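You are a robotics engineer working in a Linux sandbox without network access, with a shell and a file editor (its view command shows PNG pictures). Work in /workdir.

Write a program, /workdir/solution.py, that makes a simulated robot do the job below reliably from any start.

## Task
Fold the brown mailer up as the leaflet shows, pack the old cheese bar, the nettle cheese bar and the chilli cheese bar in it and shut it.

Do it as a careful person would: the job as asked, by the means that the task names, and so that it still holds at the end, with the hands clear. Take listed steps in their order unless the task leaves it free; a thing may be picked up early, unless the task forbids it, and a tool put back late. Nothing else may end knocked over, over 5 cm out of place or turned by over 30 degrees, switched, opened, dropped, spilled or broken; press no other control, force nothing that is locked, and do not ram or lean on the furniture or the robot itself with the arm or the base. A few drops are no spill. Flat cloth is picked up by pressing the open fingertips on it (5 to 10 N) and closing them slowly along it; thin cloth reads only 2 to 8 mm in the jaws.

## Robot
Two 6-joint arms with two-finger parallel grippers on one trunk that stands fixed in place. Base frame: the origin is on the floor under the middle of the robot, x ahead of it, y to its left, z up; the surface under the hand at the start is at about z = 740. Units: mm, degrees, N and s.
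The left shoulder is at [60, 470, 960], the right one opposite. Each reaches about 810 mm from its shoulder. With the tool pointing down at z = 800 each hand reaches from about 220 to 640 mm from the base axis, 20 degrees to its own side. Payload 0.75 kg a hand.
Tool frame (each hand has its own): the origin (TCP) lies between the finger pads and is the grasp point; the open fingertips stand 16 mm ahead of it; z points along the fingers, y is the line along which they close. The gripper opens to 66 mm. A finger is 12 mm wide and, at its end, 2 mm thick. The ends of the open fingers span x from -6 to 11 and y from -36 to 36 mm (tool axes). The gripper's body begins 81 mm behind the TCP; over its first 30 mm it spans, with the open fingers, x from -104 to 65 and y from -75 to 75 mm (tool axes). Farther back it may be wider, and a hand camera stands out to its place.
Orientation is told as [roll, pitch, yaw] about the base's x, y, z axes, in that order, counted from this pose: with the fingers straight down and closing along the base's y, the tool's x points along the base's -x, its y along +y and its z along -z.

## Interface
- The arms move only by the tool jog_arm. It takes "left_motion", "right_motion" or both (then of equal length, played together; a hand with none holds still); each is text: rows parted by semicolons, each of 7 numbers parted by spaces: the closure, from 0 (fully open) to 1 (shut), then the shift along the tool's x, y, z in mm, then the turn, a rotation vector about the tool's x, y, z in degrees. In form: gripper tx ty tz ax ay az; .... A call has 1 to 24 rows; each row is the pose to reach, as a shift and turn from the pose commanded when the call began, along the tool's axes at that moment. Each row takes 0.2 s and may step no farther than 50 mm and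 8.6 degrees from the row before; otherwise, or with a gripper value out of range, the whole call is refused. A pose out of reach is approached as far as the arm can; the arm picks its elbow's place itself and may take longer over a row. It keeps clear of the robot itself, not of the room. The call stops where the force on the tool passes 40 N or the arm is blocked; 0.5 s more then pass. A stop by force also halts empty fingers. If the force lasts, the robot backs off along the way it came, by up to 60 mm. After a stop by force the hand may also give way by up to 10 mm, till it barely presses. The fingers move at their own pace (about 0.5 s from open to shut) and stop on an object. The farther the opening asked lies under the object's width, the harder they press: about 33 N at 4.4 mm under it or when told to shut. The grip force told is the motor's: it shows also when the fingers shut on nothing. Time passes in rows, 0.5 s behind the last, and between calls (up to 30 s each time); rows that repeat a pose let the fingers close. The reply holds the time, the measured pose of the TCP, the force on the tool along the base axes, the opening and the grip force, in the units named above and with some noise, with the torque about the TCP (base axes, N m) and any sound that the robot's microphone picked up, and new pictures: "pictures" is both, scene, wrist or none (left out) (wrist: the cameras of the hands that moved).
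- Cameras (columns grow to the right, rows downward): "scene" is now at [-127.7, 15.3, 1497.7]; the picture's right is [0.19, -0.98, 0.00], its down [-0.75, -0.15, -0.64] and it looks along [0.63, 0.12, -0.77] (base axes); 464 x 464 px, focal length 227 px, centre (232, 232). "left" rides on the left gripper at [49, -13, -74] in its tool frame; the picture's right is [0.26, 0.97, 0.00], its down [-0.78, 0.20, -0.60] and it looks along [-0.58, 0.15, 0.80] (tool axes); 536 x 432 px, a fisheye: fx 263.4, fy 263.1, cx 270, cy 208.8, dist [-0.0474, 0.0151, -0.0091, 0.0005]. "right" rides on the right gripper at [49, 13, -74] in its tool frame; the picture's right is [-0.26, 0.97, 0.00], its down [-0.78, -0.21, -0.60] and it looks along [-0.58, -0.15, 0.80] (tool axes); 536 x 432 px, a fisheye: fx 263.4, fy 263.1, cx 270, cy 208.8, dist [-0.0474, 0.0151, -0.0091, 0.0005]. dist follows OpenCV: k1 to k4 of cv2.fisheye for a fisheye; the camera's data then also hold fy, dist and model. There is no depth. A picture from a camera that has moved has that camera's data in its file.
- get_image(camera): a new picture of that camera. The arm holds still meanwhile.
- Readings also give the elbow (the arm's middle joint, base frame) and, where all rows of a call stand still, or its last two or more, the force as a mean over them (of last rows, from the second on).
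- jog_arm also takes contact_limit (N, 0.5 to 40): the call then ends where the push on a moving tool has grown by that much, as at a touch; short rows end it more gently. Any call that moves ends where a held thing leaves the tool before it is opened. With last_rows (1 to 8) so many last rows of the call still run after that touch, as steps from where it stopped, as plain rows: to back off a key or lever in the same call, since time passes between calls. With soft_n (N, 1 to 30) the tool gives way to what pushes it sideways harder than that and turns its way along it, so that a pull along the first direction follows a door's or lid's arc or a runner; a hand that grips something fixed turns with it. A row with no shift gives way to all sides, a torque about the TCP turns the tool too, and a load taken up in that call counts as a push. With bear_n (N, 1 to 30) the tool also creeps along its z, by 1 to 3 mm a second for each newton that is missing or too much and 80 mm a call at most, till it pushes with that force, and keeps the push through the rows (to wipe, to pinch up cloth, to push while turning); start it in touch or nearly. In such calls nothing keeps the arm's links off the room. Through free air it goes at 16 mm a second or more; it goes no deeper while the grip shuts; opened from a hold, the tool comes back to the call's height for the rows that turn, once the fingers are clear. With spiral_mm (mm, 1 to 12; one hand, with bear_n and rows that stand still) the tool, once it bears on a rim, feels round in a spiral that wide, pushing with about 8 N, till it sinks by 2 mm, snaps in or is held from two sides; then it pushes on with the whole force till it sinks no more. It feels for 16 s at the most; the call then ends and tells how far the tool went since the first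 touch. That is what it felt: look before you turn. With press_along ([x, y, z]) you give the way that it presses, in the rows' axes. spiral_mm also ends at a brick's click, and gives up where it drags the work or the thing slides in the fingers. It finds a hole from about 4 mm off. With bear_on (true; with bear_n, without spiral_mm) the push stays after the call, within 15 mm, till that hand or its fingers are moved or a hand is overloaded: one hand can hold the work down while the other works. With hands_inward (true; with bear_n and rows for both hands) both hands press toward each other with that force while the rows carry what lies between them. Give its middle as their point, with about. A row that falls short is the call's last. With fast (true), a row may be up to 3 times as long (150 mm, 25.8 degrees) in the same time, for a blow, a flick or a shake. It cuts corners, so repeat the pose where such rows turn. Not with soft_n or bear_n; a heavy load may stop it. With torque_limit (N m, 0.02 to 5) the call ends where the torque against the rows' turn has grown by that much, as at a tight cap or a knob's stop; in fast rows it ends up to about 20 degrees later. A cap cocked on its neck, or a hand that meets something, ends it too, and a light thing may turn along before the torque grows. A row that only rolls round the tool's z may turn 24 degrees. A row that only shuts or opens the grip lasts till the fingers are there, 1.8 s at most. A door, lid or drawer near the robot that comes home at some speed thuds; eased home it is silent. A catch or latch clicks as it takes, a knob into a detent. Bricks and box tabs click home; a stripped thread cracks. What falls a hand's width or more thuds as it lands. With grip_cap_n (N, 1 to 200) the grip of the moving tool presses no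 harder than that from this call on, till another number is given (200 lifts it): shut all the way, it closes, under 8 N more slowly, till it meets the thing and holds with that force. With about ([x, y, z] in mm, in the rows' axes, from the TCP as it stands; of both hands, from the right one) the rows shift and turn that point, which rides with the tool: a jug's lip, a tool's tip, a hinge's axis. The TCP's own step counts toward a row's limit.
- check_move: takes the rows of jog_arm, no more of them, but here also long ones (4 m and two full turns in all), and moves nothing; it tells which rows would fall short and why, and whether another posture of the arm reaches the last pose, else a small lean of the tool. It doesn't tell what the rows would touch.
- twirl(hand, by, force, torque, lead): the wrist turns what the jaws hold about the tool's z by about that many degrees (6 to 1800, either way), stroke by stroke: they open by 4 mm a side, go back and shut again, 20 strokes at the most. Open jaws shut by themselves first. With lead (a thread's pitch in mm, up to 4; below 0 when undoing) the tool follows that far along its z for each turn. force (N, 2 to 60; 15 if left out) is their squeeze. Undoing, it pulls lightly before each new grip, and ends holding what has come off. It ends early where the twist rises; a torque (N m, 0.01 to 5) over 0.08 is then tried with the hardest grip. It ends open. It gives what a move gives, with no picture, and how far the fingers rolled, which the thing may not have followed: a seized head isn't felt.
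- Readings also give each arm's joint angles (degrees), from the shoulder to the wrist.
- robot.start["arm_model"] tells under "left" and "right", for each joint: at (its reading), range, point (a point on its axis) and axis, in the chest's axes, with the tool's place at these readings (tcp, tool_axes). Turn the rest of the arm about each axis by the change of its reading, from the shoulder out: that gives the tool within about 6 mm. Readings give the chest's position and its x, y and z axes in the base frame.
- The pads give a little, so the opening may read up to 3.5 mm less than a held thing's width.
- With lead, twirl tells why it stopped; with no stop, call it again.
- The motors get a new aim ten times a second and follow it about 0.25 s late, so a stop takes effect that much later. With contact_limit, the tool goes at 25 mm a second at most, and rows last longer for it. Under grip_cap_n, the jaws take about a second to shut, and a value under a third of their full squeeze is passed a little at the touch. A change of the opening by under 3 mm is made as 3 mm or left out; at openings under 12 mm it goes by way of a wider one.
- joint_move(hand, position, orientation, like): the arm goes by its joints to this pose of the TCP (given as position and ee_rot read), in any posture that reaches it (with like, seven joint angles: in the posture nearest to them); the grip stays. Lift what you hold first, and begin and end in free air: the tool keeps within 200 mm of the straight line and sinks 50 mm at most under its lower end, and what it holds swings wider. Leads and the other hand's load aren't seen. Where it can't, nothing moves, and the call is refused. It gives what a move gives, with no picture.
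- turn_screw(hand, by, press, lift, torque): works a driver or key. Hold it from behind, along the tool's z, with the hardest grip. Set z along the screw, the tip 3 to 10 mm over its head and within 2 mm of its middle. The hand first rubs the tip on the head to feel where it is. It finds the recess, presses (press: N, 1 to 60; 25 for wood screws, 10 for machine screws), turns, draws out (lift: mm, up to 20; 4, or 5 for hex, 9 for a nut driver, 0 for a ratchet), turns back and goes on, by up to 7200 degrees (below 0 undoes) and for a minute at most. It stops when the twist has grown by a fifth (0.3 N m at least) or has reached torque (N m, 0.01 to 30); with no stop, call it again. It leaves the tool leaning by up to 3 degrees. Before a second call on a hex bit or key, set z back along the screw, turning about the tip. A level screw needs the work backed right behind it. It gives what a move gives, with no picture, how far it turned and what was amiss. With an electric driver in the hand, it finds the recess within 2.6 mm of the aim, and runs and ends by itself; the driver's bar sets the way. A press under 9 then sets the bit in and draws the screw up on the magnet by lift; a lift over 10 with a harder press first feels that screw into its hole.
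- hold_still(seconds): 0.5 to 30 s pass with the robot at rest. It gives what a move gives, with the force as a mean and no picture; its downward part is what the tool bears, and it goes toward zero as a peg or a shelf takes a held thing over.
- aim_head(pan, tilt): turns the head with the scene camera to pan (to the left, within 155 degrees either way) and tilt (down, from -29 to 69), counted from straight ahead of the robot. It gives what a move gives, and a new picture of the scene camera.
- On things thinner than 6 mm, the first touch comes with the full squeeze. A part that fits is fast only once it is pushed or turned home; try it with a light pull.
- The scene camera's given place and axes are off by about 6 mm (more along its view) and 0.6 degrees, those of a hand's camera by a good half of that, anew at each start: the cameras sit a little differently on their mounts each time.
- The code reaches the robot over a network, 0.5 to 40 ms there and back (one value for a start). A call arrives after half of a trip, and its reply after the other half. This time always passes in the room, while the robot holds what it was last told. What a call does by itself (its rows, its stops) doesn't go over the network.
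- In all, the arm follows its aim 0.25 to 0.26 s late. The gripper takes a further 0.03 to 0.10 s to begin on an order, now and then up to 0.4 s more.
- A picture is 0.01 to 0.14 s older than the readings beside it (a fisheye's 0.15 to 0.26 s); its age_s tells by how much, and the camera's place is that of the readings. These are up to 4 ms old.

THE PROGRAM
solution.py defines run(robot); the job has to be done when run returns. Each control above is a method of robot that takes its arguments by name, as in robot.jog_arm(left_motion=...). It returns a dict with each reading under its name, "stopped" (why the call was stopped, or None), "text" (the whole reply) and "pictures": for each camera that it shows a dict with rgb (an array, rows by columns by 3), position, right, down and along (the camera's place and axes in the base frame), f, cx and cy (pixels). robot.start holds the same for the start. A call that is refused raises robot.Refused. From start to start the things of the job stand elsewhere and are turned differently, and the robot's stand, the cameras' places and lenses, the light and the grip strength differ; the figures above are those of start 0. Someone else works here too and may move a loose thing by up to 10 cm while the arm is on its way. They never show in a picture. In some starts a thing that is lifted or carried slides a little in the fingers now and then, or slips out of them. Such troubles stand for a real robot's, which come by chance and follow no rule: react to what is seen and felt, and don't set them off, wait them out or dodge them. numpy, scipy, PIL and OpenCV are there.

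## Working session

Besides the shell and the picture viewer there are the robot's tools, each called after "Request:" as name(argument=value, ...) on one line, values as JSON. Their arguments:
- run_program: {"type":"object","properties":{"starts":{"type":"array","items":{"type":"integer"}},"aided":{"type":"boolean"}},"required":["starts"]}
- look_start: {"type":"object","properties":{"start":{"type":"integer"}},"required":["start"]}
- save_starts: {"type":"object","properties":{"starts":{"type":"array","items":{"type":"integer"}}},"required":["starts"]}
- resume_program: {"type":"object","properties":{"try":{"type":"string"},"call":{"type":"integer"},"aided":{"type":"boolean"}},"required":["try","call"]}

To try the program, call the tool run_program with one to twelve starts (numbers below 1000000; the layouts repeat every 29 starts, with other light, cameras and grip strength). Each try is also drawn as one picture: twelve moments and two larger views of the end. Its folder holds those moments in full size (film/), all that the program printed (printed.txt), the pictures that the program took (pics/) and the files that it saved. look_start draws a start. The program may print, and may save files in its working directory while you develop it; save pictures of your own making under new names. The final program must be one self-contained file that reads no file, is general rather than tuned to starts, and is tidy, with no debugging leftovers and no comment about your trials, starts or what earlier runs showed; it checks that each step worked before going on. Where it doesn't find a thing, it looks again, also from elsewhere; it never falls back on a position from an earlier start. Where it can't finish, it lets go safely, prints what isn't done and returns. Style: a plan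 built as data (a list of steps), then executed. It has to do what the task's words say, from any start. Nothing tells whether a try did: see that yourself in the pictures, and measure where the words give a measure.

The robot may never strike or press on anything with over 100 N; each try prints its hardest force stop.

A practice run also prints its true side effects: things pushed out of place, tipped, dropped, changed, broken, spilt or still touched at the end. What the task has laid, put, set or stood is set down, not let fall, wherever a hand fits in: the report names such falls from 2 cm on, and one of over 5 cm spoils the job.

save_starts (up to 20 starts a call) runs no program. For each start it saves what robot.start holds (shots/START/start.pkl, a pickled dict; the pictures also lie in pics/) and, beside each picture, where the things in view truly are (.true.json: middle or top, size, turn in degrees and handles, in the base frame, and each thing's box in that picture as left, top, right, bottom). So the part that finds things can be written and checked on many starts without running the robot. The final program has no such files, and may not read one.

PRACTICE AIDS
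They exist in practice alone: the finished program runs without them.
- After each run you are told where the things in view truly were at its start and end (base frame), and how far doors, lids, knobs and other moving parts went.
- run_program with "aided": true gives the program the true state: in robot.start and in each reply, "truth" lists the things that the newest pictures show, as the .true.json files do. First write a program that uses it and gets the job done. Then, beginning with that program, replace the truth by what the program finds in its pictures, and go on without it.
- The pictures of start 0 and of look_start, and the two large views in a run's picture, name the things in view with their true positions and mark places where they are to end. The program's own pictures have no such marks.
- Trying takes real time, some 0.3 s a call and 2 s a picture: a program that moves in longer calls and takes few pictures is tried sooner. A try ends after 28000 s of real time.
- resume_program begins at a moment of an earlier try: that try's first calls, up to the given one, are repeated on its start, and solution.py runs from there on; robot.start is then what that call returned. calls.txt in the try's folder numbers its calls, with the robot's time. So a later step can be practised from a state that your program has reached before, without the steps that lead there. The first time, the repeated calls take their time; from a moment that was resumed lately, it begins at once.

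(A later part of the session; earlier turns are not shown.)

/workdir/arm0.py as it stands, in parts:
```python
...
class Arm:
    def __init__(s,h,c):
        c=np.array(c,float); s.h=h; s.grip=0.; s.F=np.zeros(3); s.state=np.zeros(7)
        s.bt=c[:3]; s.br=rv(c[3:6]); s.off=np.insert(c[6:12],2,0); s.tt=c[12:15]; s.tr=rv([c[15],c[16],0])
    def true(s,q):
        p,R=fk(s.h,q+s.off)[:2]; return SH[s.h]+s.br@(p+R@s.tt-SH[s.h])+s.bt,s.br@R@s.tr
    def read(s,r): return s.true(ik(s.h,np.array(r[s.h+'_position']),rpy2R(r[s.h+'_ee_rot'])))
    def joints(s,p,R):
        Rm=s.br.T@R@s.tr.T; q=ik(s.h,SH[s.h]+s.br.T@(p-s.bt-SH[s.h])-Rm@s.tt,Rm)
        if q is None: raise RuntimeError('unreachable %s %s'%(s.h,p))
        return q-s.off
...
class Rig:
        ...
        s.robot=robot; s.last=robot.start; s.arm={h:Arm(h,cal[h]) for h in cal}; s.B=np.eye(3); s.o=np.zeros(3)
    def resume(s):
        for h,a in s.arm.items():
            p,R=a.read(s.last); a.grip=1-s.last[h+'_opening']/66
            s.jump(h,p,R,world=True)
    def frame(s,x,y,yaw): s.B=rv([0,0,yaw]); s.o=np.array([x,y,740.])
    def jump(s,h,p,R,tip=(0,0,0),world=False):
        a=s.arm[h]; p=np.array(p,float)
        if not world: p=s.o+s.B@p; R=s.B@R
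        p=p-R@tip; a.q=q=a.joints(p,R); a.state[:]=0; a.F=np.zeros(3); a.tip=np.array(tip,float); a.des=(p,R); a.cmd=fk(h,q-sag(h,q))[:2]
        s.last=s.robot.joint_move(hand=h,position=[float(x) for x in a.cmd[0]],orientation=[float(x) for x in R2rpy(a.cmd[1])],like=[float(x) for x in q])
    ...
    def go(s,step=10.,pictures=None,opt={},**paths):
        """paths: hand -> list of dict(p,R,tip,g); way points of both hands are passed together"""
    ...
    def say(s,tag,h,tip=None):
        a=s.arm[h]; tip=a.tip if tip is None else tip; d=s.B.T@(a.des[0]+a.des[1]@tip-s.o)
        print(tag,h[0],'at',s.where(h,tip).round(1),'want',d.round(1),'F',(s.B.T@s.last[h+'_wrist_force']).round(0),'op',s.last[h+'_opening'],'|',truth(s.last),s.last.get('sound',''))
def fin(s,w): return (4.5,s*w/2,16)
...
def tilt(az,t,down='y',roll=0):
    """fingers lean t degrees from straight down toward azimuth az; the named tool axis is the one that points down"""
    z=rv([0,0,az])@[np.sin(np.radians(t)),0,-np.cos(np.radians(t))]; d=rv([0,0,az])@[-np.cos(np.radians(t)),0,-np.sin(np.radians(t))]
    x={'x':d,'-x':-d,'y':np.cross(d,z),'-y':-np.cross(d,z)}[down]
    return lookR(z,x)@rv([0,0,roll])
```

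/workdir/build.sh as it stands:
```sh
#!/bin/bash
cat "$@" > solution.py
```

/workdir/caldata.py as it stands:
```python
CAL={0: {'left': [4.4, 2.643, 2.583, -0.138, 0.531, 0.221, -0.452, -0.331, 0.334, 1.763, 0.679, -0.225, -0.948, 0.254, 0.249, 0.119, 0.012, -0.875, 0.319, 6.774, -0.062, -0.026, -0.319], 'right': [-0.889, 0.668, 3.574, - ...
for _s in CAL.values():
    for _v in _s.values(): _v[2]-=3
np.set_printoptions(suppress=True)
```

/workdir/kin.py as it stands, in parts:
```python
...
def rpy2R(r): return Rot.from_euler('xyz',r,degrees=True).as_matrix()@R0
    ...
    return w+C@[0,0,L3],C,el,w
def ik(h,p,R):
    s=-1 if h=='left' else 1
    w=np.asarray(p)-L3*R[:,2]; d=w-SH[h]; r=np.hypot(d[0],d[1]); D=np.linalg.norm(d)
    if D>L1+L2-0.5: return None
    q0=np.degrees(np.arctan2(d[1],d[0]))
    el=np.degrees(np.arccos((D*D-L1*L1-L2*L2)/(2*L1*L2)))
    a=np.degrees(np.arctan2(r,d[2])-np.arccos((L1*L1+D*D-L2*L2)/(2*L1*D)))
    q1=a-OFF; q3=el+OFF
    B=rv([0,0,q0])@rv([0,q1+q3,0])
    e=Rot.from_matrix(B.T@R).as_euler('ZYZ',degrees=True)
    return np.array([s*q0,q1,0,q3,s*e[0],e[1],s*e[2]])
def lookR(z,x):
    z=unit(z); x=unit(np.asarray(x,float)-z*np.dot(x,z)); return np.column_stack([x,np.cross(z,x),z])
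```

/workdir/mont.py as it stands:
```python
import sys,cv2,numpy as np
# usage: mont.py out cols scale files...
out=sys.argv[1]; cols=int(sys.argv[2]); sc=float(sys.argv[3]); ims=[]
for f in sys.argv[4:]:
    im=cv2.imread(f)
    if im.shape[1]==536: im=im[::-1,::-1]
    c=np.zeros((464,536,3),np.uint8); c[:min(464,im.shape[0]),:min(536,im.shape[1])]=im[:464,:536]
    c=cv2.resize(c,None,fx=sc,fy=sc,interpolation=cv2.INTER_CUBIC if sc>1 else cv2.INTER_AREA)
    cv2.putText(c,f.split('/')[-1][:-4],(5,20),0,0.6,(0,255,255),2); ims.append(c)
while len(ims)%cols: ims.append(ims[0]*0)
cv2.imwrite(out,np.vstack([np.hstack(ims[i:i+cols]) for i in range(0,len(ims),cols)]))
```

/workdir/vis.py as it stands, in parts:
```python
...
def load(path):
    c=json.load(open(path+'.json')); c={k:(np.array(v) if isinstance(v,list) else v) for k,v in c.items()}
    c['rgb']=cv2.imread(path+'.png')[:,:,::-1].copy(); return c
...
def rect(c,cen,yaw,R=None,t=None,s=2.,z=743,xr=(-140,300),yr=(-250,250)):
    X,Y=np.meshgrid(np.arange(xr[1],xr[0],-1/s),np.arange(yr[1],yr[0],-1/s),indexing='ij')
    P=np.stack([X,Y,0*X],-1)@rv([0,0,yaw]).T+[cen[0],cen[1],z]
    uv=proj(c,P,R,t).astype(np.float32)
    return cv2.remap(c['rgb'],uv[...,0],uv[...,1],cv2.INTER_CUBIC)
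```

```bash
cd /workdir && python3 - <<'E'
s=open('kin.py').read()
s=s.replace("def ik(h,p,R):","def ik(h,p,R,near=None):")
s=s.replace("    return np.array([s*q0,q1,0,q3,s*e[0],e[1],s*e[2]])","""    q=np.array([s*q0,q1,0,q3,s*e[0],e[1],s*e[2]]); f=q*[1,1,1,1,1,-1,1]-[0,0,0,0,180*np.sign(q[4]),0,180*np.sign(q[6])]
    if near is None: return q
    return min((q,f),key=lambda x:np.abs(x-near).sum())""")
open('kin.py','w').write(s)
s=open('arm0.py').read()
s=s.replace("rpy2R(r[s.h+'_ee_rot'])))","rpy2R(r[s.h+'_ee_rot']),np.array(r[s.h+'_joint angles'])))")
s=s.replace("-Rm@s.tt,Rm)","-Rm@s.tt,Rm,s.q)")
s=s.replace("s.grip=0.; s.F","s.grip=0.; s.q=None; s.F")
s=s.replace("p,R=a.read(s.last); a.grip=1-s.last[h+'_opening']/66\n            s.jump(h,p,R,world=True)","p,R=a.read(s.last); a.grip=1-s.last[h+'_opening']/66; a.q=np.array(s.last[h+'_joint angles'])\n            s.jump(h,p+[0,0,up],R,world=True)")
s=s.replace("def resume(s):","def resume(s,up=0):")
s=s.replace("if not world: p=s.o+s.B@p; R=s.B@R","if not world: p=s.o+s.B@p; R=s.B@R; a.q=np.array([0,0,0,0,0,60,0.])")
open('arm0.py','w').write(s)
E
cat > e1.py <<'E'
def main(robot):
    r=Rig(robot,CAL[19]); r.frame(370,38,-5); r.resume(2)
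    B=fin(-1,66); h='left'; ph=-15; R=tilt(180,ph,'y')
    def hook(th):
        c,s=np.cos(np.radians(th)),np.sin(np.radians(th)); u=np.array([-c,0,s]); n=np.array([s,0,c]); H=np.array([-59,50,1.5])
        return H+60*u-1.5*n+12*R[:,2] if th<90+ph else H+48*u-1.5*n
    r.go(left=[dict(d=(0,0,15),tip=B),dict(p=hook(30)+[-5,0,0],R=R)])
    r.jump('right',(15,-70,60),tilt(90,35,'y'),fin(0,0))
    r.go(right=[dict(p=(15,-70,10),g=1),dict(p=(15,-70,3),step=3),dict(F=(0,0,-18),n=3)]); r.say('hold','right')
    cur=30
    for top,back,wait in ((90,35,0),(90,35,20),(120,50,0),(140,60,0),(155,70,0),(155,70,20)):
        r.go(left=[dict(p=hook(t)) for t in np.linspace(cur,top,8)]); r.say('top%d'%top,h)
        if wait: r.last=robot.hold_still(seconds=wait)
        r.go(left=[dict(p=hook(t)) for t in np.linspace(top,back,8)]); r.say('back',h); cur=back
    r.last=robot.hold_still(seconds=20); r.say('wait',h)
    robot.get_image(camera='right')
E
./build.sh kin.py caldata.py arm0.py e1.py; tail -3 runs/015_start19/calls.txt | cut -c1-200
```

```text
15 42.0 s jog_arm
16 52.5 s hold_still
17 52.5 s get_image
```

Request:
resume_program(try="runs/015_start19", call=16, aided=true)

```text
start 19: the program ran to its end; ended at 158 s after 21 calls; force stops 0; side effects: cheese mailer is still touched; picture: runs/016_start19/film.png
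truly, at the start (base frame, mm): brown mailer middle [370.0, 39.0, 741.0], turned -95.0 degrees; old cheese bar middle [411.0, 369.0, 749.0], turned -141.0 degrees; brown mailer inside top [374.0, 39.0, 743.0], turned -95.0 degrees; nettle cheese bar middle [654.0, 180.0, 749.0], turned -92.0 degrees; chilli cheese bar middle [436.0, -393.0, 749.0], turned 121.0 degrees; brown mailer left inner wall middle [387.0, 236.0, 741.0], turned to 0.0 degrees (shut 90.0, open 0.0); brown mailer left wall top middle [384.0, 204.0, 741.0], turned to 0.0 degrees (shut 90.0, open 0.0); brown mailer left outer wall middle [382.0, 172.0, 741.0], turned to -0.0 degrees (shut 90.0, open 0.0); brown mailer left back ear middle [468.0, 157.0, 741.0], turned to 0.0 degrees (shut 90.0, open 0.0); brown mailer left front ear middle [294.0, 172.0, 741.0], turned to -0.0 degrees (shut 90.0, open 0.0); brown mailer right wall top middle [356.0, -126.0, 741.0], turned to 0.0 degrees (shut 90.0, open 0.0); brown mailer right inner wall middle [353.0, -158.0, 741.0], turned to 0.0 degrees (shut 90.0, open 0.0); brown mailer right outer wall middle [359.0, -93.0, 741.0], turned to -0.0 degrees (shut 90.0, open 0.0); brown mailer right front ear middle [272.0, -79.0, 741.0], turned to -0.0 degrees (shut 90.0, open 0.0); brown mailer left lid wing middle [556.0, 137.0, 741.0], turned to 0.0 degrees (shut 90.0, open 0.0); brown mailer right back ear middle [446.0, -94.0, 741.0], turned to 0.0 degrees (shut 90.0, open 0.0)
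truly, at the end (base frame, mm): brown mailer middle [375.0, 39.0, 741.0], turned -97.0 degrees; old cheese bar middle [411.0, 369.0, 749.0], turned -141.0 degrees; brown mailer inside top [379.0, 39.0, 743.0], turned -97.0 degrees; nettle cheese bar middle [654.0, 180.0, 749.0], turned -92.0 degrees; chilli cheese bar middle [436.0, -393.0, 749.0], turned 121.0 degrees; brown mailer right outer wall middle [359.0, -93.0, 742.0], turned to 0.0 degrees (shut 90.0, open 0.0); brown mailer front wall middle [314.0, 47.0, 771.0], turned to 84.6 degrees (shut 90.0, open 0.0); brown mailer right front ear middle [298.0, -79.0, 769.0], turned to -1.7 degrees (shut 90.0, open 0.0); brown mailer right wall top middle [356.0, -125.0, 742.0], turned to -0.0 degrees (shut 90.0, open 0.0); brown mailer right back ear middle [447.0, -96.0, 742.0], turned to 0.0 degrees (shut 90.0, open 0.0); brown mailer left front ear middle [328.0, 172.0, 770.0], turned to -1.7 degrees (shut 90.0, open 0.0); brown mailer back wall middle [463.0, 29.0, 741.0], turned to 0.0 degrees (shut 90.0, open 0.0); brown mailer right inner wall middle [352.0, -157.0, 742.0], turned to -0.0 degrees (shut 90.0, open 0.0); brown mailer left outer wall middle [390.0, 171.0, 741.0], turned to -0.0 degrees (shut 90.0, open 0.0); brown mailer left wall top middle [394.0, 204.0, 741.0], turned to 0.0 degrees (shut 90.0, open 0.0); brown mailer right lid wing middle [537.0, -94.0, 742.0], turned to 0.0 degrees (shut 90.0, open 0.0)
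truly, parts that move: brown mailer left inner wall turns from 90 (shut) to 0 (open) degrees: 0 at the start, 0 to 0 on the way, 0 at the end; brown mailer left wall top turns from 90 (shut) to 0 (open) degrees: 0 at the start, 0 to 0 on the way, 0 at the end; brown mailer left outer wall turns from 90 (shut) to 0 (open) degrees: -0 at the start, -0 to 0.1 on the way, -0 at the end; brown mailer left back ear turns from 90 (shut) to 0 (open) degrees: 0 at the start, 0 to 0 on the way, 0 at the end; brown mailer left front ear turns from 90 (shut) to 0 (open) degrees: -0 at the start, -15 to -0 on the way, -1.7 at the end; brown mailer right wall top turns from 90 (shut) to 0 (open) degrees: 0 at the start, 0 to 0 on the way, -0 at the end; brown mailer right inner wall turns from 90 (shut) to 0 (open) degrees: 0 at the start, 0 to 0 on the way, -0 at the end; brown mailer right outer wall turns from 90 (shut) to 0 (open) degrees: -0 at the start, -0 to 0.1 on the way, 0 at the end
hold r at [ 14.9 -70.4   1.6] want [ 15. -70.   3.] F [-6. -8. 24.] op 0.0 | M370,38,741 y-5 t0 fw=31 
top90 l at [-69.   48.7  48.3] want [-60.5  50.   49.5] F [-10.   9.   2.] op 66.0 | M373,39,741 y-6 t0 fw=75 
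back l at [-104.8   48.4   24. ] want [-105.9   50.    23.1] F [ 2. -2.  3.] op 66.0 | M373,39,741 y-6 t0 fw=36 
top90 l at [-68.8  47.7  48. ] want [-60.5  50.   49.5] F [-9.  9.  2.] op 66.0 | M373,39,741 y-6 t0 fw=75 
back l at [-105.2   48.4   24. ] want [-105.9   50.    23.1] F [ 1. -3.  3.] op 66.0 | M374,39,741 y-7 t0 fw=43 
top120 l at [-44.1  45.9  45.2] want [-36.3  50.   43.8] F [-9.  8.  4.] op 66.0 | M374,39,741 y-7 t0 fw=102 
back l at [-95.3  50.3  34. ] want [-95.6  50.   34.9] F [ 3. -4. -1.] op 66.0 | M374,39,741 y-7 t0 fw=50 
top140 l at [-28.2  44.3  36.6] want [-23.2  50.   33.5] F [-8.  6.  6.] op 66.0 | M374,39,741 y-7 t0 fw=125 
back l at [-86.2  49.6  40.5] want [-87.2  50.   41.1] F [ 5. -8. -3.] op 66.0 | M374,39,741 y-7 t0 fw=63 
top155 l at [-19.9  45.8  29.3] want [-16.1  50.   23.1] F [-9.  8. 12.] op 66.0 | M374,39,741 y-7 t0 fw=138 lfe=-6 rfe=-6 
back l at [-76.8  51.1  44.5] want [-77.8  50.   45.8] F [ 6. -8. -3.] op 66.0 | M374,39,741 y-7 t0 fw=71 lfe=-1 rfe=-1 
top155 l at [-20.1  45.4  28.6] want [-16.1  50.   23.1] F [-11.   9.  10.] op 66.0 | M374,39,741 y-7 t0 fw=139 lfe=-7 rfe=-7 
back l at [-77.5  50.5  44.9] want [-77.8  50.   45.8] F [ 5. -7. -4.] op 66.0 | M375,39,741 y-7 t0 fw=85 lfe=-2 rfe=-2 
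wait l at [-78.2  50.9  46.7] want [-77.8  50.   45.8] F [ 1. -4. -2.] op 66.0 | M375,39,741 y-7 t0 fw=85 lfe=-2 rfe=-2
```

```bash
cd /workdir && python3 - <<'E'
s=open('e1.py').read()
s=s.replace("((90,35,0),(90,35,20),(120,50,0),(140,60,0),(155,70,0),(155,70,20))","((107,40,0),(107,40,5),(107,40,10),(107,45,30),(107,50,60),(107,50,120))")
s=s.replace("if wait: r.last=robot.hold_still(seconds=wait)","for k in range(0,wait,30): r.last=robot.hold_still(seconds=min(30,wait-k))")
s=s.replace("    robot.get_image(camera='right')\n","""    r.go(left=[dict(d=(0,0,60)),dict(p=(-10,50,110)),dict(p=(-30,50,40),tip=B)]); r.say('in',h)
    for x in (-80,-95):
        r.go(left=[dict(p=(x,50,35))]); r.say('out',h)
        r.go(left=[dict(p=(-30,50,40))]); r.say('in',h)
""")
open('e1.py','w').write(s)
E
./build.sh kin.py caldata.py arm0.py e1.py
```

```text
(no output)
```

Request:
resume_program(try="runs/015_start19", call=16, aided=true)

```text
start 19: the program ran to its end; ended at 355 s after 32 calls; force stops 0; side effects: cheese mailer is still touched; picture: runs/017_start19/film.png
truly, at the start (base frame, mm): brown mailer middle [370.0, 39.0, 741.0], turned -95.0 degrees; old cheese bar middle [411.0, 369.0, 749.0], turned -141.0 degrees; brown mailer inside top [374.0, 39.0, 743.0], turned -95.0 degrees; nettle cheese bar middle [654.0, 180.0, 749.0], turned -92.0 degrees; chilli cheese bar middle [436.0, -393.0, 749.0], turned 121.0 degrees; brown mailer left inner wall middle [387.0, 236.0, 741.0], turned to 0.0 degrees (shut 90.0, open 0.0); brown mailer left wall top middle [384.0, 204.0, 741.0], turned to 0.0 degrees (shut 90.0, open 0.0); brown mailer left outer wall middle [382.0, 172.0, 741.0], turned to -0.0 degrees (shut 90.0, open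 0.0); brown mailer left back ear middle [468.0, 157.0, 741.0], turned to 0.0 degrees (shut 90.0, open 0.0); brown mailer left front ear middle [294.0, 172.0, 741.0], turned to -0.0 degrees (shut 90.0, open 0.0); brown mailer right wall top middle [356.0, -126.0, 741.0], turned to 0.0 degrees (shut 90.0, open 0.0); brown mailer right inner wall middle [353.0, -158.0, 741.0], turned to 0.0 degrees (shut 90.0, open 0.0); brown mailer right outer wall middle [359.0, -93.0, 741.0], turned to -0.0 degrees (shut 90.0, open 0.0); brown mailer right front ear middle [272.0, -79.0, 741.0], turned to -0.0 degrees (shut 90.0, open 0.0); brown mailer left lid wing middle [556.0, 137.0, 741.0], turned to 0.0 degrees (shut 90.0, open 0.0); brown mailer right back ear middle [446.0, -94.0, 741.0], turned to 0.0 degrees (shut 90.0, open 0.0)
truly, at the end (base frame, mm): brown mailer middle [390.0, 34.0, 741.0], turned -101.0 degrees; old cheese bar middle [411.0, 369.0, 749.0], turned -141.0 degrees; brown mailer inside top [394.0, 34.0, 743.0], turned -101.0 degrees; nettle cheese bar middle [654.0, 180.0, 749.0], turned -92.0 degrees; chilli cheese bar middle [436.0, -393.0, 749.0], turned 121.0 degrees; brown mailer right outer wall middle [364.0, -96.0, 742.0], turned to 0.0 degrees (shut 90.0, open 0.0); brown mailer front wall middle [311.0, 50.0, 761.0], turned to 40.5 degrees (shut 90.0, open 0.0); brown mailer right wall top middle [358.0, -128.0, 742.0], turned to -0.0 degrees (shut 90.0, open 0.0); brown mailer right back ear middle [451.0, -106.0, 742.0], turned to 0.0 degrees (shut 90.0, open 0.0); brown mailer right front ear middle [287.0, -74.0, 760.0], turned to 0.0 degrees (shut 90.0, open 0.0); brown mailer left front ear middle [336.0, 174.0, 760.0], turned to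 0.0 degrees (shut 90.0, open 0.0); brown mailer back wall middle [477.0, 17.0, 742.0], turned to 0.0 degrees (shut 90.0, open 0.0); brown mailer left outer wall middle [416.0, 165.0, 742.0], turned to 0.2 degrees (shut 90.0, open 0.0); brown mailer right inner wall middle [352.0, -160.0, 742.0], turned to -0.0 degrees (shut 90.0, open 0.0); brown mailer left wall top middle [423.0, 197.0, 742.0], turned to -0.0 degrees (shut 90.0, open 0.0); brown mailer left back ear middle [500.0, 141.0, 742.0], turned to 0.1 degrees (shut 90.0, open 0.0)
truly, parts that move: brown mailer left inner wall turns from 90 (shut) to 0 (open) degrees: 0 at the start, 0 to 0 on the way, 0 at the end; brown mailer left wall top turns from 90 (shut) to 0 (open) degrees: 0 at the start, 0 to 0 on the way, -0 at the end; brown mailer left outer wall turns from 90 (shut) to 0 (open) degrees: -0 at the start, -0 to 0.2 on the way, 0.2 at the end; brown mailer left back ear turns from 90 (shut) to 0 (open) degrees: 0 at the start, 0 to 0.1 on the way, 0.1 at the end; brown mailer left front ear turns from 90 (shut) to 0 (open) degrees: -0 at the start, -0 to -0 on the way, 0 at the end; brown mailer right wall top turns from 90 (shut) to 0 (open) degrees: 0 at the start, 0 to 0 on the way, -0 at the end; brown mailer right inner wall turns from 90 (shut) to 0 (open) degrees: 0 at the start, 0 to 0 on the way, -0 at the end; brown mailer right outer wall turns from 90 (shut) to 0 (open) degrees: -0 at the start, -0 to 0.1 on the way, 0 at the end
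hold r at [ 15.6 -68.9   2. ] want [ 15. -70.   3.] F [-2. -4. 22.] op 0.0 | M370,39,741 y-5 t0 fw=31 
top107 l at [-55.3  47.8  46.3] want [-46.4  50.   47.8] F [-10.   8.   2.] op 66.0 | M379,38,741 y-8 t0 fw=81 
back l at [-101.8   48.6   27.3] want [-102.8   50.    27.3] F [ 2. -2.  3.] op 66.0 | M379,38,741 y-8 t0 fw=39 
top107 l at [-56.4  45.4  48.1] want [-46.4  50.   47.8] F [-10.   8.   4.] op 66.0 | M379,38,741 y-8 t0 fw=80 
back l at [-102.4   48.8   28.2] want [-102.8   50.    27.3] F [ 1. -2.  4.] op 66.0 | M379,38,741 y-8 t0 fw=46 
top107 l at [-55.   45.9  47.8] want [-46.4  50.   47.8] F [-9.  8.  2.] op 66.0 | M379,39,741 y-8 t0 fw=82 
back l at [-102.1   49.8   27.9] want [-102.8   50.    27.3] F [ 1. -2.  3.] op 66.0 | M379,39,741 y-9 t0 fw=48 
top107 l at [-54.4  46.2  48.3] want [-46.4  50.   47.8] F [-10.   8.   3.] op 66.0 | M379,39,741 y-9 t0 fw=82 
back l at [-97.5  49.5  33.1] want [-99.4  50.   31.3] F [ 1. -2.  2.] op 66.0 | M380,39,741 y-9 t0 fw=48 
top107 l at [-54.8  46.4  47.3] want [-46.4  50.   47.8] F [-8.  7.  1.] op 66.0 | M380,39,741 y-9 t0 fw=80 
back l at [-94.5  49.5  34.1] want [-95.6  50.   34.9] F [ 2. -5. -1.] op 66.0 | M381,39,741 y-9 t0 fw=48 
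top107 l at [-53.8  46.   47.4] want [-46.4  50.   47.8] F [-9.  7.  2.] op 66.0 | M381,39,741 y-9 t0 fw=80 
back l at [-94.7  48.5  34.3] want [-95.6  50.   34.9] F [ 3. -3. -0.] op 66.0 | M382,38,741 y-9 t0 fw=48 
wait l at [-96.2  50.1  32.9] want [-95.6  50.   34.9] F [ 1. -0. -0.] op 66.0 | M382,38,741 y-9 t0 fw=48 
in l at [-29.8  48.5  40.6] want [-30.  50.  40.] F [ 2. -2.  3.] op 66.0 | M382,38,741 y-9 t0 fw=48 
out l at [-77.5  51.1  33.8] want [-80.  50.  35.] F [ 6. -8. -3.] op 65.9 | M382,38,741 y-9 t0 fw=39 
in l at [-30.3  51.5  40.6] want [-30.  50.  40.] F [-6.  8.  2.] op 66.0 | M382,38,741 y-9 t0 fw=39 
out l at [-95.1  50.1  33. ] want [-95.  50.  35.] F [ 5. -8. -4.] op 66.0 | M382,38,741 y-9 t0 fw=38 
in l at [-31.3  49.8  41.3] want [-30.  50.  40.] F [-6.  7.  1.] op 66.0 | M390,34,741 y-11 t0 fw=40
```

```bash
head -c 1200 /workdir/runs/017_start19/printed.txt
```

```text
hold r at [ 15.6 -68.9   2. ] want [ 15. -70.   3.] F [-2. -4. 22.] op 0.0 | M370,39,741 y-5 t0 fw=31 
top107 l at [-55.3  47.8  46.3] want [-46.4  50.   47.8] F [-10.   8.   2.] op 66.0 | M379,38,741 y-8 t0 fw=81 
back l at [-101.8   48.6   27.3] want [-102.8   50.    27.3] F [ 2. -2.  3.] op 66.0 | M379,38,741 y-8 t0 fw=39 
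top107 l at [-56.4  45.4  48.1] want [-46.4  50.   47.8] F [-10.   8.   4.] op 66.0 | M379,38,741 y-8 t0 fw=80 
back l at [-102.4   48.8   28.2] want [-102.8   50.    27.3] F [ 1. -2.  4.] op 66.0 | M379,38,741 y-8 t0 fw=46 
top107 l at [-55.   45.9  47.8] want [-46.4  50.   47.8] F [-9.  8.  2.] op 66.0 | M379,39,741 y-8 t0 fw=82 
back l at [-102.1   49.8   27.9] want [-102.8   50.    27.3] F [ 1. -2.  3.] op 66.0 | M379,39,741 y-9 t0 fw=48 
top107 l at [-54.4  46.2  48.3] want [-46.4  50.   47.8] F [-10.   8.   3.] op 66.0 | M379,39,741 y-9 t0 fw=82 
back l at [-97.5  49.5  33.1] want [-99.4  50.   31.3] F [ 1. -2.  2.] op 66.0 | M380,39,741 y-9 t0 fw=48 
top107 l at [-54.8  46.4  47.3] want [-46.4  50.   47.8] F [-8.  7.  1.] op 66.0 | M380,39,741 y-9 t0 fw=80 
back l at [-94.5  49.5  34.1] want [-95.6  50.   34.9] F [ 2. -5. -1.] op 66.0 | M381,39,741 y-9 
```

```bash
cd /workdir
cat > e1.py <<'E'
def cs(a): return np.cos(np.radians(a)),np.sin(np.radians(a))
def back(th,ep,ga):
    c,s=cs(th); u=np.array([c,0,s]); n=np.array([-s,0,c]); out=cs(ep)[0]*np.array([0,1,0])+cs(ep)[1]*n; c,s=cs(ga)
    return lookR(-c*out-s*u,s*out-c*u)
def onback(th,r,y,d=0):
    c,s=cs(th); return np.array([59+r*c-d*s,y,1.5+r*s+d*c])
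def main(robot):
    r=Rig(robot,CAL[19]); r.frame(370,39,-5)
    A=fin(-1,66); B=fin(1,66); h='left'; P=(84,97,3)
    r.jump(h,(84,97,40),back(0,88,0),A)
    r.jump('right',(20,-10,80),tilt(60,35,'-x'),fin(0,0))
    r.go(left=[dict(p=(84,97,10)),dict(p=P,step=3),dict(F=(0,0,-18),n=2)],right=[dict(g=1)],pictures='wrist'); r.say('b',h)
    r.go(left=[dict(g=1,tip=fin(-1,55),m=1,n=5),dict(n=3)],opt=dict(grip_cap_n=6)); r.say('c',h)
    r.go(left=[dict(R=back(0,122,0),tip=fin(-1,r.last['left_opening']),m=1),dict(n=8)]); r.say('t',h)
    r.go(left=[dict(g=0,tip=A,m=1,n=2),dict(n=2),dict(F=(0,0,0),n=2),dict(d=(0,0,25)),dict(p=(100,172,25),tip=B,R=back(0,40,0))]); r.say('o',h)
    r.go(left=[dict(p=(100,165,8)),dict(p=(100,160,4),step=3)],right=[dict(p=(25,45,12)),dict(p=(25,45,3),step=3),dict(F=(0,0,-22),n=2)]); r.say('h','right'); r.say('s',h)
    r.go(left=[dict(p=(102,106,3.5),step=6)],pictures='wrist'); r.say('s',h)
    for th,ep,ga,rr,y in ((12,36,5,43,102),(30,28,15,42,98),(50,15,28,40,98),(72,0,40,36,100)):
        r.go(left=[dict(p=onback(th,rr,y,-1.5),R=back(th,ep,ga),step=5)]); r.say('u%d'%th,h)
    robot.get_image(camera='left')
    r.go(left=[dict(g=1,tip=fin(1,3),m=1,n=8),dict(n=3)],opt=dict(grip_cap_n=30)); r.say('c',h)
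    r.go(right=[dict(F=(0,0,0),n=2),dict(d=(-10,-30,40)),dict(p=(-20,-220,140),step=30)]); r.say('c',h)
    for th in (90,110,130):
        r.go(left=[dict(p=onback(th,36,100,-1.5),R=back(th,0,40),F=(0,0,-4))]); r.say('r%d'%th,h)
    r.go(left=[dict(n=20)],pictures='both'); r.say('w',h)
    r.go(left=[dict(p=onback(th,36,100,-1.5),R=back(th,0,40),F=(0,0,0)) for th in (115,100,82)]+[dict(g=.5,tip=fin(0,0),m=1,n=2),dict(n=2),dict(d=(8,75,60))],pictures='both'); r.say('e',h)
E
./build.sh kin.py caldata.py arm0.py e1.py
```

```text
(no output)
```

Request:
run_program(starts=[19], aided=true)

```text
start 19: the program ran to its end; ended at 48 s after 20 calls; force stops 0; side effects: none; picture: runs/018_start19/film.png
truly, at the start (base frame, mm): brown mailer middle [370.0, 39.0, 741.0], turned -95.0 degrees; old cheese bar middle [411.0, 369.0, 749.0], turned -141.0 degrees; brown mailer inside top [374.0, 39.0, 743.0], turned -95.0 degrees; nettle cheese bar middle [654.0, 180.0, 749.0], turned -92.0 degrees; chilli cheese bar middle [436.0, -393.0, 749.0], turned 121.0 degrees; brown mailer left inner wall middle [387.0, 236.0, 741.0], turned to 0.0 degrees (shut 90.0, open 0.0); brown mailer left wall top middle [384.0, 204.0, 741.0], turned to 0.0 degrees (shut 90.0, open 0.0); brown mailer left outer wall middle [382.0, 172.0, 741.0], turned to -0.0 degrees (shut 90.0, open 0.0); brown mailer left back ear middle [468.0, 157.0, 741.0], turned to 0.0 degrees (shut 90.0, open 0.0); brown mailer left front ear middle [294.0, 172.0, 741.0], turned to -0.0 degrees (shut 90.0, open 0.0); brown mailer right wall top middle [356.0, -126.0, 741.0], turned to 0.0 degrees (shut 90.0, open 0.0); brown mailer right inner wall middle [353.0, -158.0, 741.0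], turned to 0.0 degrees (shut 90.0, open 0.0); brown mailer right outer wall middle [359.0, -93.0, 741.0], turned to -0.0 degrees (shut 90.0, open 0.0); brown mailer right front ear middle [272.0, -79.0, 741.0], turned to -0.0 degrees (shut 90.0, open 0.0); brown mailer left lid wing middle [556.0, 137.0, 741.0], turned to 0.0 degrees (shut 90.0, open 0.0); brown mailer right back ear middle [446.0, -94.0, 741.0], turned to 0.0 degrees (shut 90.0, open 0.0)
truly, at the end (base frame, mm): brown mailer middle [367.0, 19.0, 742.0], turned -96.0 degrees; old cheese bar middle [411.0, 369.0, 749.0], turned -141.0 degrees; brown mailer inside top [371.0, 18.0, 743.0], turned -96.0 degrees; nettle cheese bar middle [654.0, 180.0, 749.0], turned -92.0 degrees; chilli cheese bar middle [436.0, -393.0, 749.0], turned 121.0 degrees; brown mailer right outer wall middle [352.0, -113.0, 742.0], turned to 0.0 degrees (shut 90.0, open 0.0); brown mailer left back ear middle [467.0, 128.0, 759.0], turned to 42.0 degrees (shut 90.0, open 0.0); brown mailer right wall top middle [349.0, -146.0, 742.0], turned to 0.0 degrees (shut 90.0, open 0.0); brown mailer right inner wall middle [345.0, -178.0, 742.0], turned to 0.0 degrees (shut 90.0, open 0.0); brown mailer right front ear middle [266.0, -97.0, 742.0], turned to 0.0 degrees (shut 90.0, open 0.0); brown mailer left inner wall middle [389.0, 216.0, 742.0], turned to 0.0 degrees (shut 90.0, open 0.0); brown mailer left wall top middle [385.0, 184.0, 742.0], turned to 0.0 degrees (shut 90.0, open 0.0); brown mailer left lid wing middle [555.0, 113.0, 742.0], turned to 0.1 degrees (shut 90.0, open 0.0); brown mailer right back ear middle [440.0, -116.0, 742.0], turned to 0.0 degrees (shut 90.0, open 0.0); brown mailer left outer wall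 middle [382.0, 151.0, 742.0], turned to 0.0 degrees (shut 90.0, open 0.0); brown mailer front wall middle [279.0, 29.0, 742.0], turned to 0.0 degrees (shut 90.0, open 0.0)
truly, parts that move: brown mailer left inner wall turns from 90 (shut) to 0 (open) degrees: 0 at the start, 0 to 0 on the way, 0 at the end; brown mailer left wall top turns from 90 (shut) to 0 (open) degrees: 0 at the start, 0 to 0 on the way, 0 at the end; brown mailer left outer wall turns from 90 (shut) to 0 (open) degrees: -0 at the start, -0 to -0 on the way, 0 at the end; brown mailer left back ear turns from 90 (shut) to 0 (open) degrees: 0 at the start, 0 to 95.8 on the way, 42 at the end; brown mailer left front ear turns from 90 (shut) to 0 (open) degrees: -0 at the start, -0 to -0 on the way, 0 at the end; brown mailer right wall top turns from 90 (shut) to 0 (open) degrees: 0 at the start, 0 to 0 on the way, 0 at the end; brown mailer right inner wall turns from 90 (shut) to 0 (open) degrees: 0 at the start, 0 to 0 on the way, 0 at the end; brown mailer right outer wall turns from 90 (shut) to 0 (open) degrees: -0 at the start, -0 to -0 on the way, 0 at the end
b l at [83.6 98.5  0.5] want [84. 97.  3.] F [ 2. -1. 19.] op 66.0 | M370,39,742 y-5 t0 
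c l at [83.3 99.7  0.3] want [84. 97.  3.] F [-5.  4. 20.] op 56.2 | M370,39,742 y-5 t0 
t l at [83.2 97.9  0.7] want [84. 97.  3.] F [-10.   7.  22.] op 54.5 | M370,40,742 y-5 t0 lbe=36 
o l at [ 99.3 173.   25.7] want [100. 172.  25.] F [2. 1. 2.] op 65.5 | M370,40,742 y-5 t0 lbe=14 
h r at [25.4 46.2  4.9] want [25. 45.  3.] F [-1. -3. 27.] op 0.0 | M370,40,741 y-5 t0 lbe=14 
s l at [101.3 160.1   5.7] want [100. 160.   4.] F [-6.  1.  4.] op 65.5 | M370,40,741 y-5 t0 lbe=14 
s l at [104.5 111.7   2.6] want [102.  106.    3.5] F [-9.  5.  3.] op 65.9 | M370,40,741 y-5 t0 lbe=34 
u12 l at [103.8 108.7   3.9] want [101.4 102.    9. ] F [11. -1. -8.] op 66.0 | M370,40,741 y-5 t0 bw=4 lbe=36 
u30 l at [100.3 109.3  13.2] want [96.1 98.  21.2] F [ 11.  -1. -12.] op 66.0 | M370,40,741 y-5 t0 bw=13 lbe=49 
u50 l at [ 87.4 102.1  27. ] want [85.9 98.  31.2] F [-5.  2.  1.] op 65.6 | M370,40,741 y-5 t0 lbe=95 
u72 l at [ 73.  102.5  32.7] want [ 71.6 100.   35.3] F [ 9. -2. -6.] op 65.5 | M370,40,741 y-5 t0 lbe=96 
c l at [ 72.6 101.9  36. ] want [ 71.6 100.   35.3] F [-7.  2.  3.] op 0.0 | M370,40,741 y-5 t0 lbe=96 
c l at [ 73.2 101.8  36.1] want [ 71.6 100.   35.3] F [-7.  2.  3.] op 0.0 | M368,21,742 y-7 t0 lbe=69 
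r90 l at [ 58.1 100.8  30.5] want [ 60.5 100.   37.5] F [ 8. -2. -6.] op 0.0 | M367,18,742 y-7 t0 lbe=54 
r110 l at [ 46.8 102.5  29.3] want [ 48.1 100.   35.8] F [ 7. -1. -6.] op 0.0 | M367,18,742 y-7 t0 lbe=54 
r130 l at [ 46.1 101.9  30.7] want [ 37. 100.  30.] F [ 7. -2. -6.] op 0.0 | M367,18,742 y-7 t0 lbe=54 
w l at [ 45.7 102.   30.9] want [ 37. 100.  30.] F [ 6. -1. -5.] op 0.0 | M367,18,742 y-7 t0 lbe=54 
e l at [105.8 173.5  86.1] want [ 73.5 175.   96.9] F [-1. -1. -4.] op 33.0 | M367,19,742 y-6 t0 lbe=42
```

```bash
cd /workdir && cat > showlog.py <<'E'
import pickle,sys,numpy as np
np.set_printoptions(precision=0,suppress=True,linewidth=200)
L=pickle.load(open(sys.argv[1]+'/log.pkl','rb'));h=sys.argv[2]
for i,(c,r) in enumerate(L):
    if h in c: print(i,r['time_s'],c[h][3],np.array(r[h+'_joint angles']),[l for l in r['text'].split('\n') if 'short' in l or 'reach' in l or 'sound' in l])
E
python3 showlog.py runs/018_start19 left; ls runs/018_start19/pics; python3 mont.py tmp/a.png 3 1 runs/018_start19/pics/0{03,09,13,19}_left.png runs/018_start19/pics/*_scene.png 2>&1 | tail -1
```

```text
0 7.0 [37. 46.  0. 77.  1. 56. 25.] [36. 46.  0. 77.  1. 56. 25.] []
1 9.2 [37. 47.  0. 76.  1. 56. 26.] [37. 47.  0. 76.  1. 56. 26.] []
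2 12.5 [ 47.  67.   0.  39. -24.  97.  39.] [ 48.  67.   0.  39. -24.  97.  39.] []
3 17.6 [ 16.  42.   0.  93.  64.  56. -38.] [ 16.  42.   0.  93.  64.  56. -39.] []
4 20.9 [ 17.  45.   0.  92.  66.  55. -40.] [ 17.  45.   0.  91.  66.  55. -40.] []
5 23.5 [ 24.  47.   0.  87.  67.  52. -35.] [ 23.  47.   0.  87.  68.  51. -35.] []
6 24.4 [ 24.  46.   0.  91.  75.  51. -52.] [ 23.  46.   0.  91.  75.  50. -52.] []
7 25.5 [ 23.  45.   0.  94.  79.  56. -73.] [ 21.  46.   0.  94.  79.  56. -73.] []
8 26.8 [ 22.  45.   0.  93.  73.  63. -91.] [ 21.  46.   0.  92.  73.  63. -91.] []
9 28.4 [  23.   42.    0.   95.   64.   62. -112.] [  23.   43.    0.   94.   64.   62. -111.] []
10 31.1 [  22.   47.    0.   86.   61.   64. -108.] [  22.   47.    0.   86.   61.   64. -108.] []
11 34.6 [  22.   47.    0.   86.   61.   64. -108.] [  22.   48.    0.   86.   61.   64. -108.] ['right hand out of reach, approached as far as the arm can: row 15 (row 15: joint 6 at its end (1 is at the shoulder); short by 29.0 mm and 1.0 degrees)']
12 35.8 [  24.   40.    0.  101.   73.   49. -133.] [  24.   40.    0.  101.   73.   49. -133.] []
13 37.3 [  27.   35.    0.  115.  101.   40. -173.] [  27.   36.    0.  115.  100.   40. -173.] []
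14 38.0 [ 31.  37.   0. 125. 134.  47. 142.] [  27.   36.    0.  116.  103.   39. -176.] ['left hand out of reach, approached as far as the arm can: row 1 (row 1: joint 6 at its end (1 is at the shoulder); short by 5.0 mm and 4.0 degrees)']
15 42.5 [ 31.  37.   0. 125. 134.  47. 142.] [  27.   35.    0.  116.  103.   39. -176.] []
16 47.9 [  13.   34.    0.   97.   59.   65. -118.] [ 12.  49.   0.  73.  53.  83. -94.] []
000_left.json
000_left.png
000_right.json
000_right.png
000_scene.json
000_scene.png
003_left.json
003_left.png
003_right.json
003_right.png
011_left.json
011_left.png
017_left.json
017_left.png
025_left.json
025_left.png
025_scene.json
025_scene.png
026_left.json
026_left.png
026_scene.json
026_scene.png
AttributeError: 'NoneType' object has no attribute 'shape'
```

```bash
cd /workdir && cat > t_lay.py <<'E'
import pickle,numpy as np,cv2
from vis import *
np.set_printoptions(precision=0,suppress=True)
ims=[]
for s in range(29):
    T={t['name']:t for t in json.load(open(f'shots/{s}/pics/000_scene.true.json'))['things']}
    c=load(f'shots/{s}/pics/000_scene')
    im=rect(c,(0,0),0,s=.3,z=741,xr=(100,900),yr=(-650,650)).copy()
    P=lambda x,y:(int((650-y)*.3),int((900-x)*.3))
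    cv2.polylines(im,[np.array([P(380+x,y) for x,y in ((-119,156),(-60,156),(-60,230),(60,230),(60,156),(210,142),(286,88),(286,-88),(210,-142),(60,-156),(60,-230),(-60,-230),(-60,-156),(-119,-156))])],True,(255,0,0))
    cv2.putText(im,str(s),(5,15),0,.5,(255,255,0),1);ims.append(im[:,:,::-1])
ims.append(ims[0]*0)
cv2.imwrite('tmp/a.png',np.vstack([np.hstack(ims[i:i+5]) for i in range(0,30,5)]))
E
python3 t_lay.py
```

```text
(no output)
```

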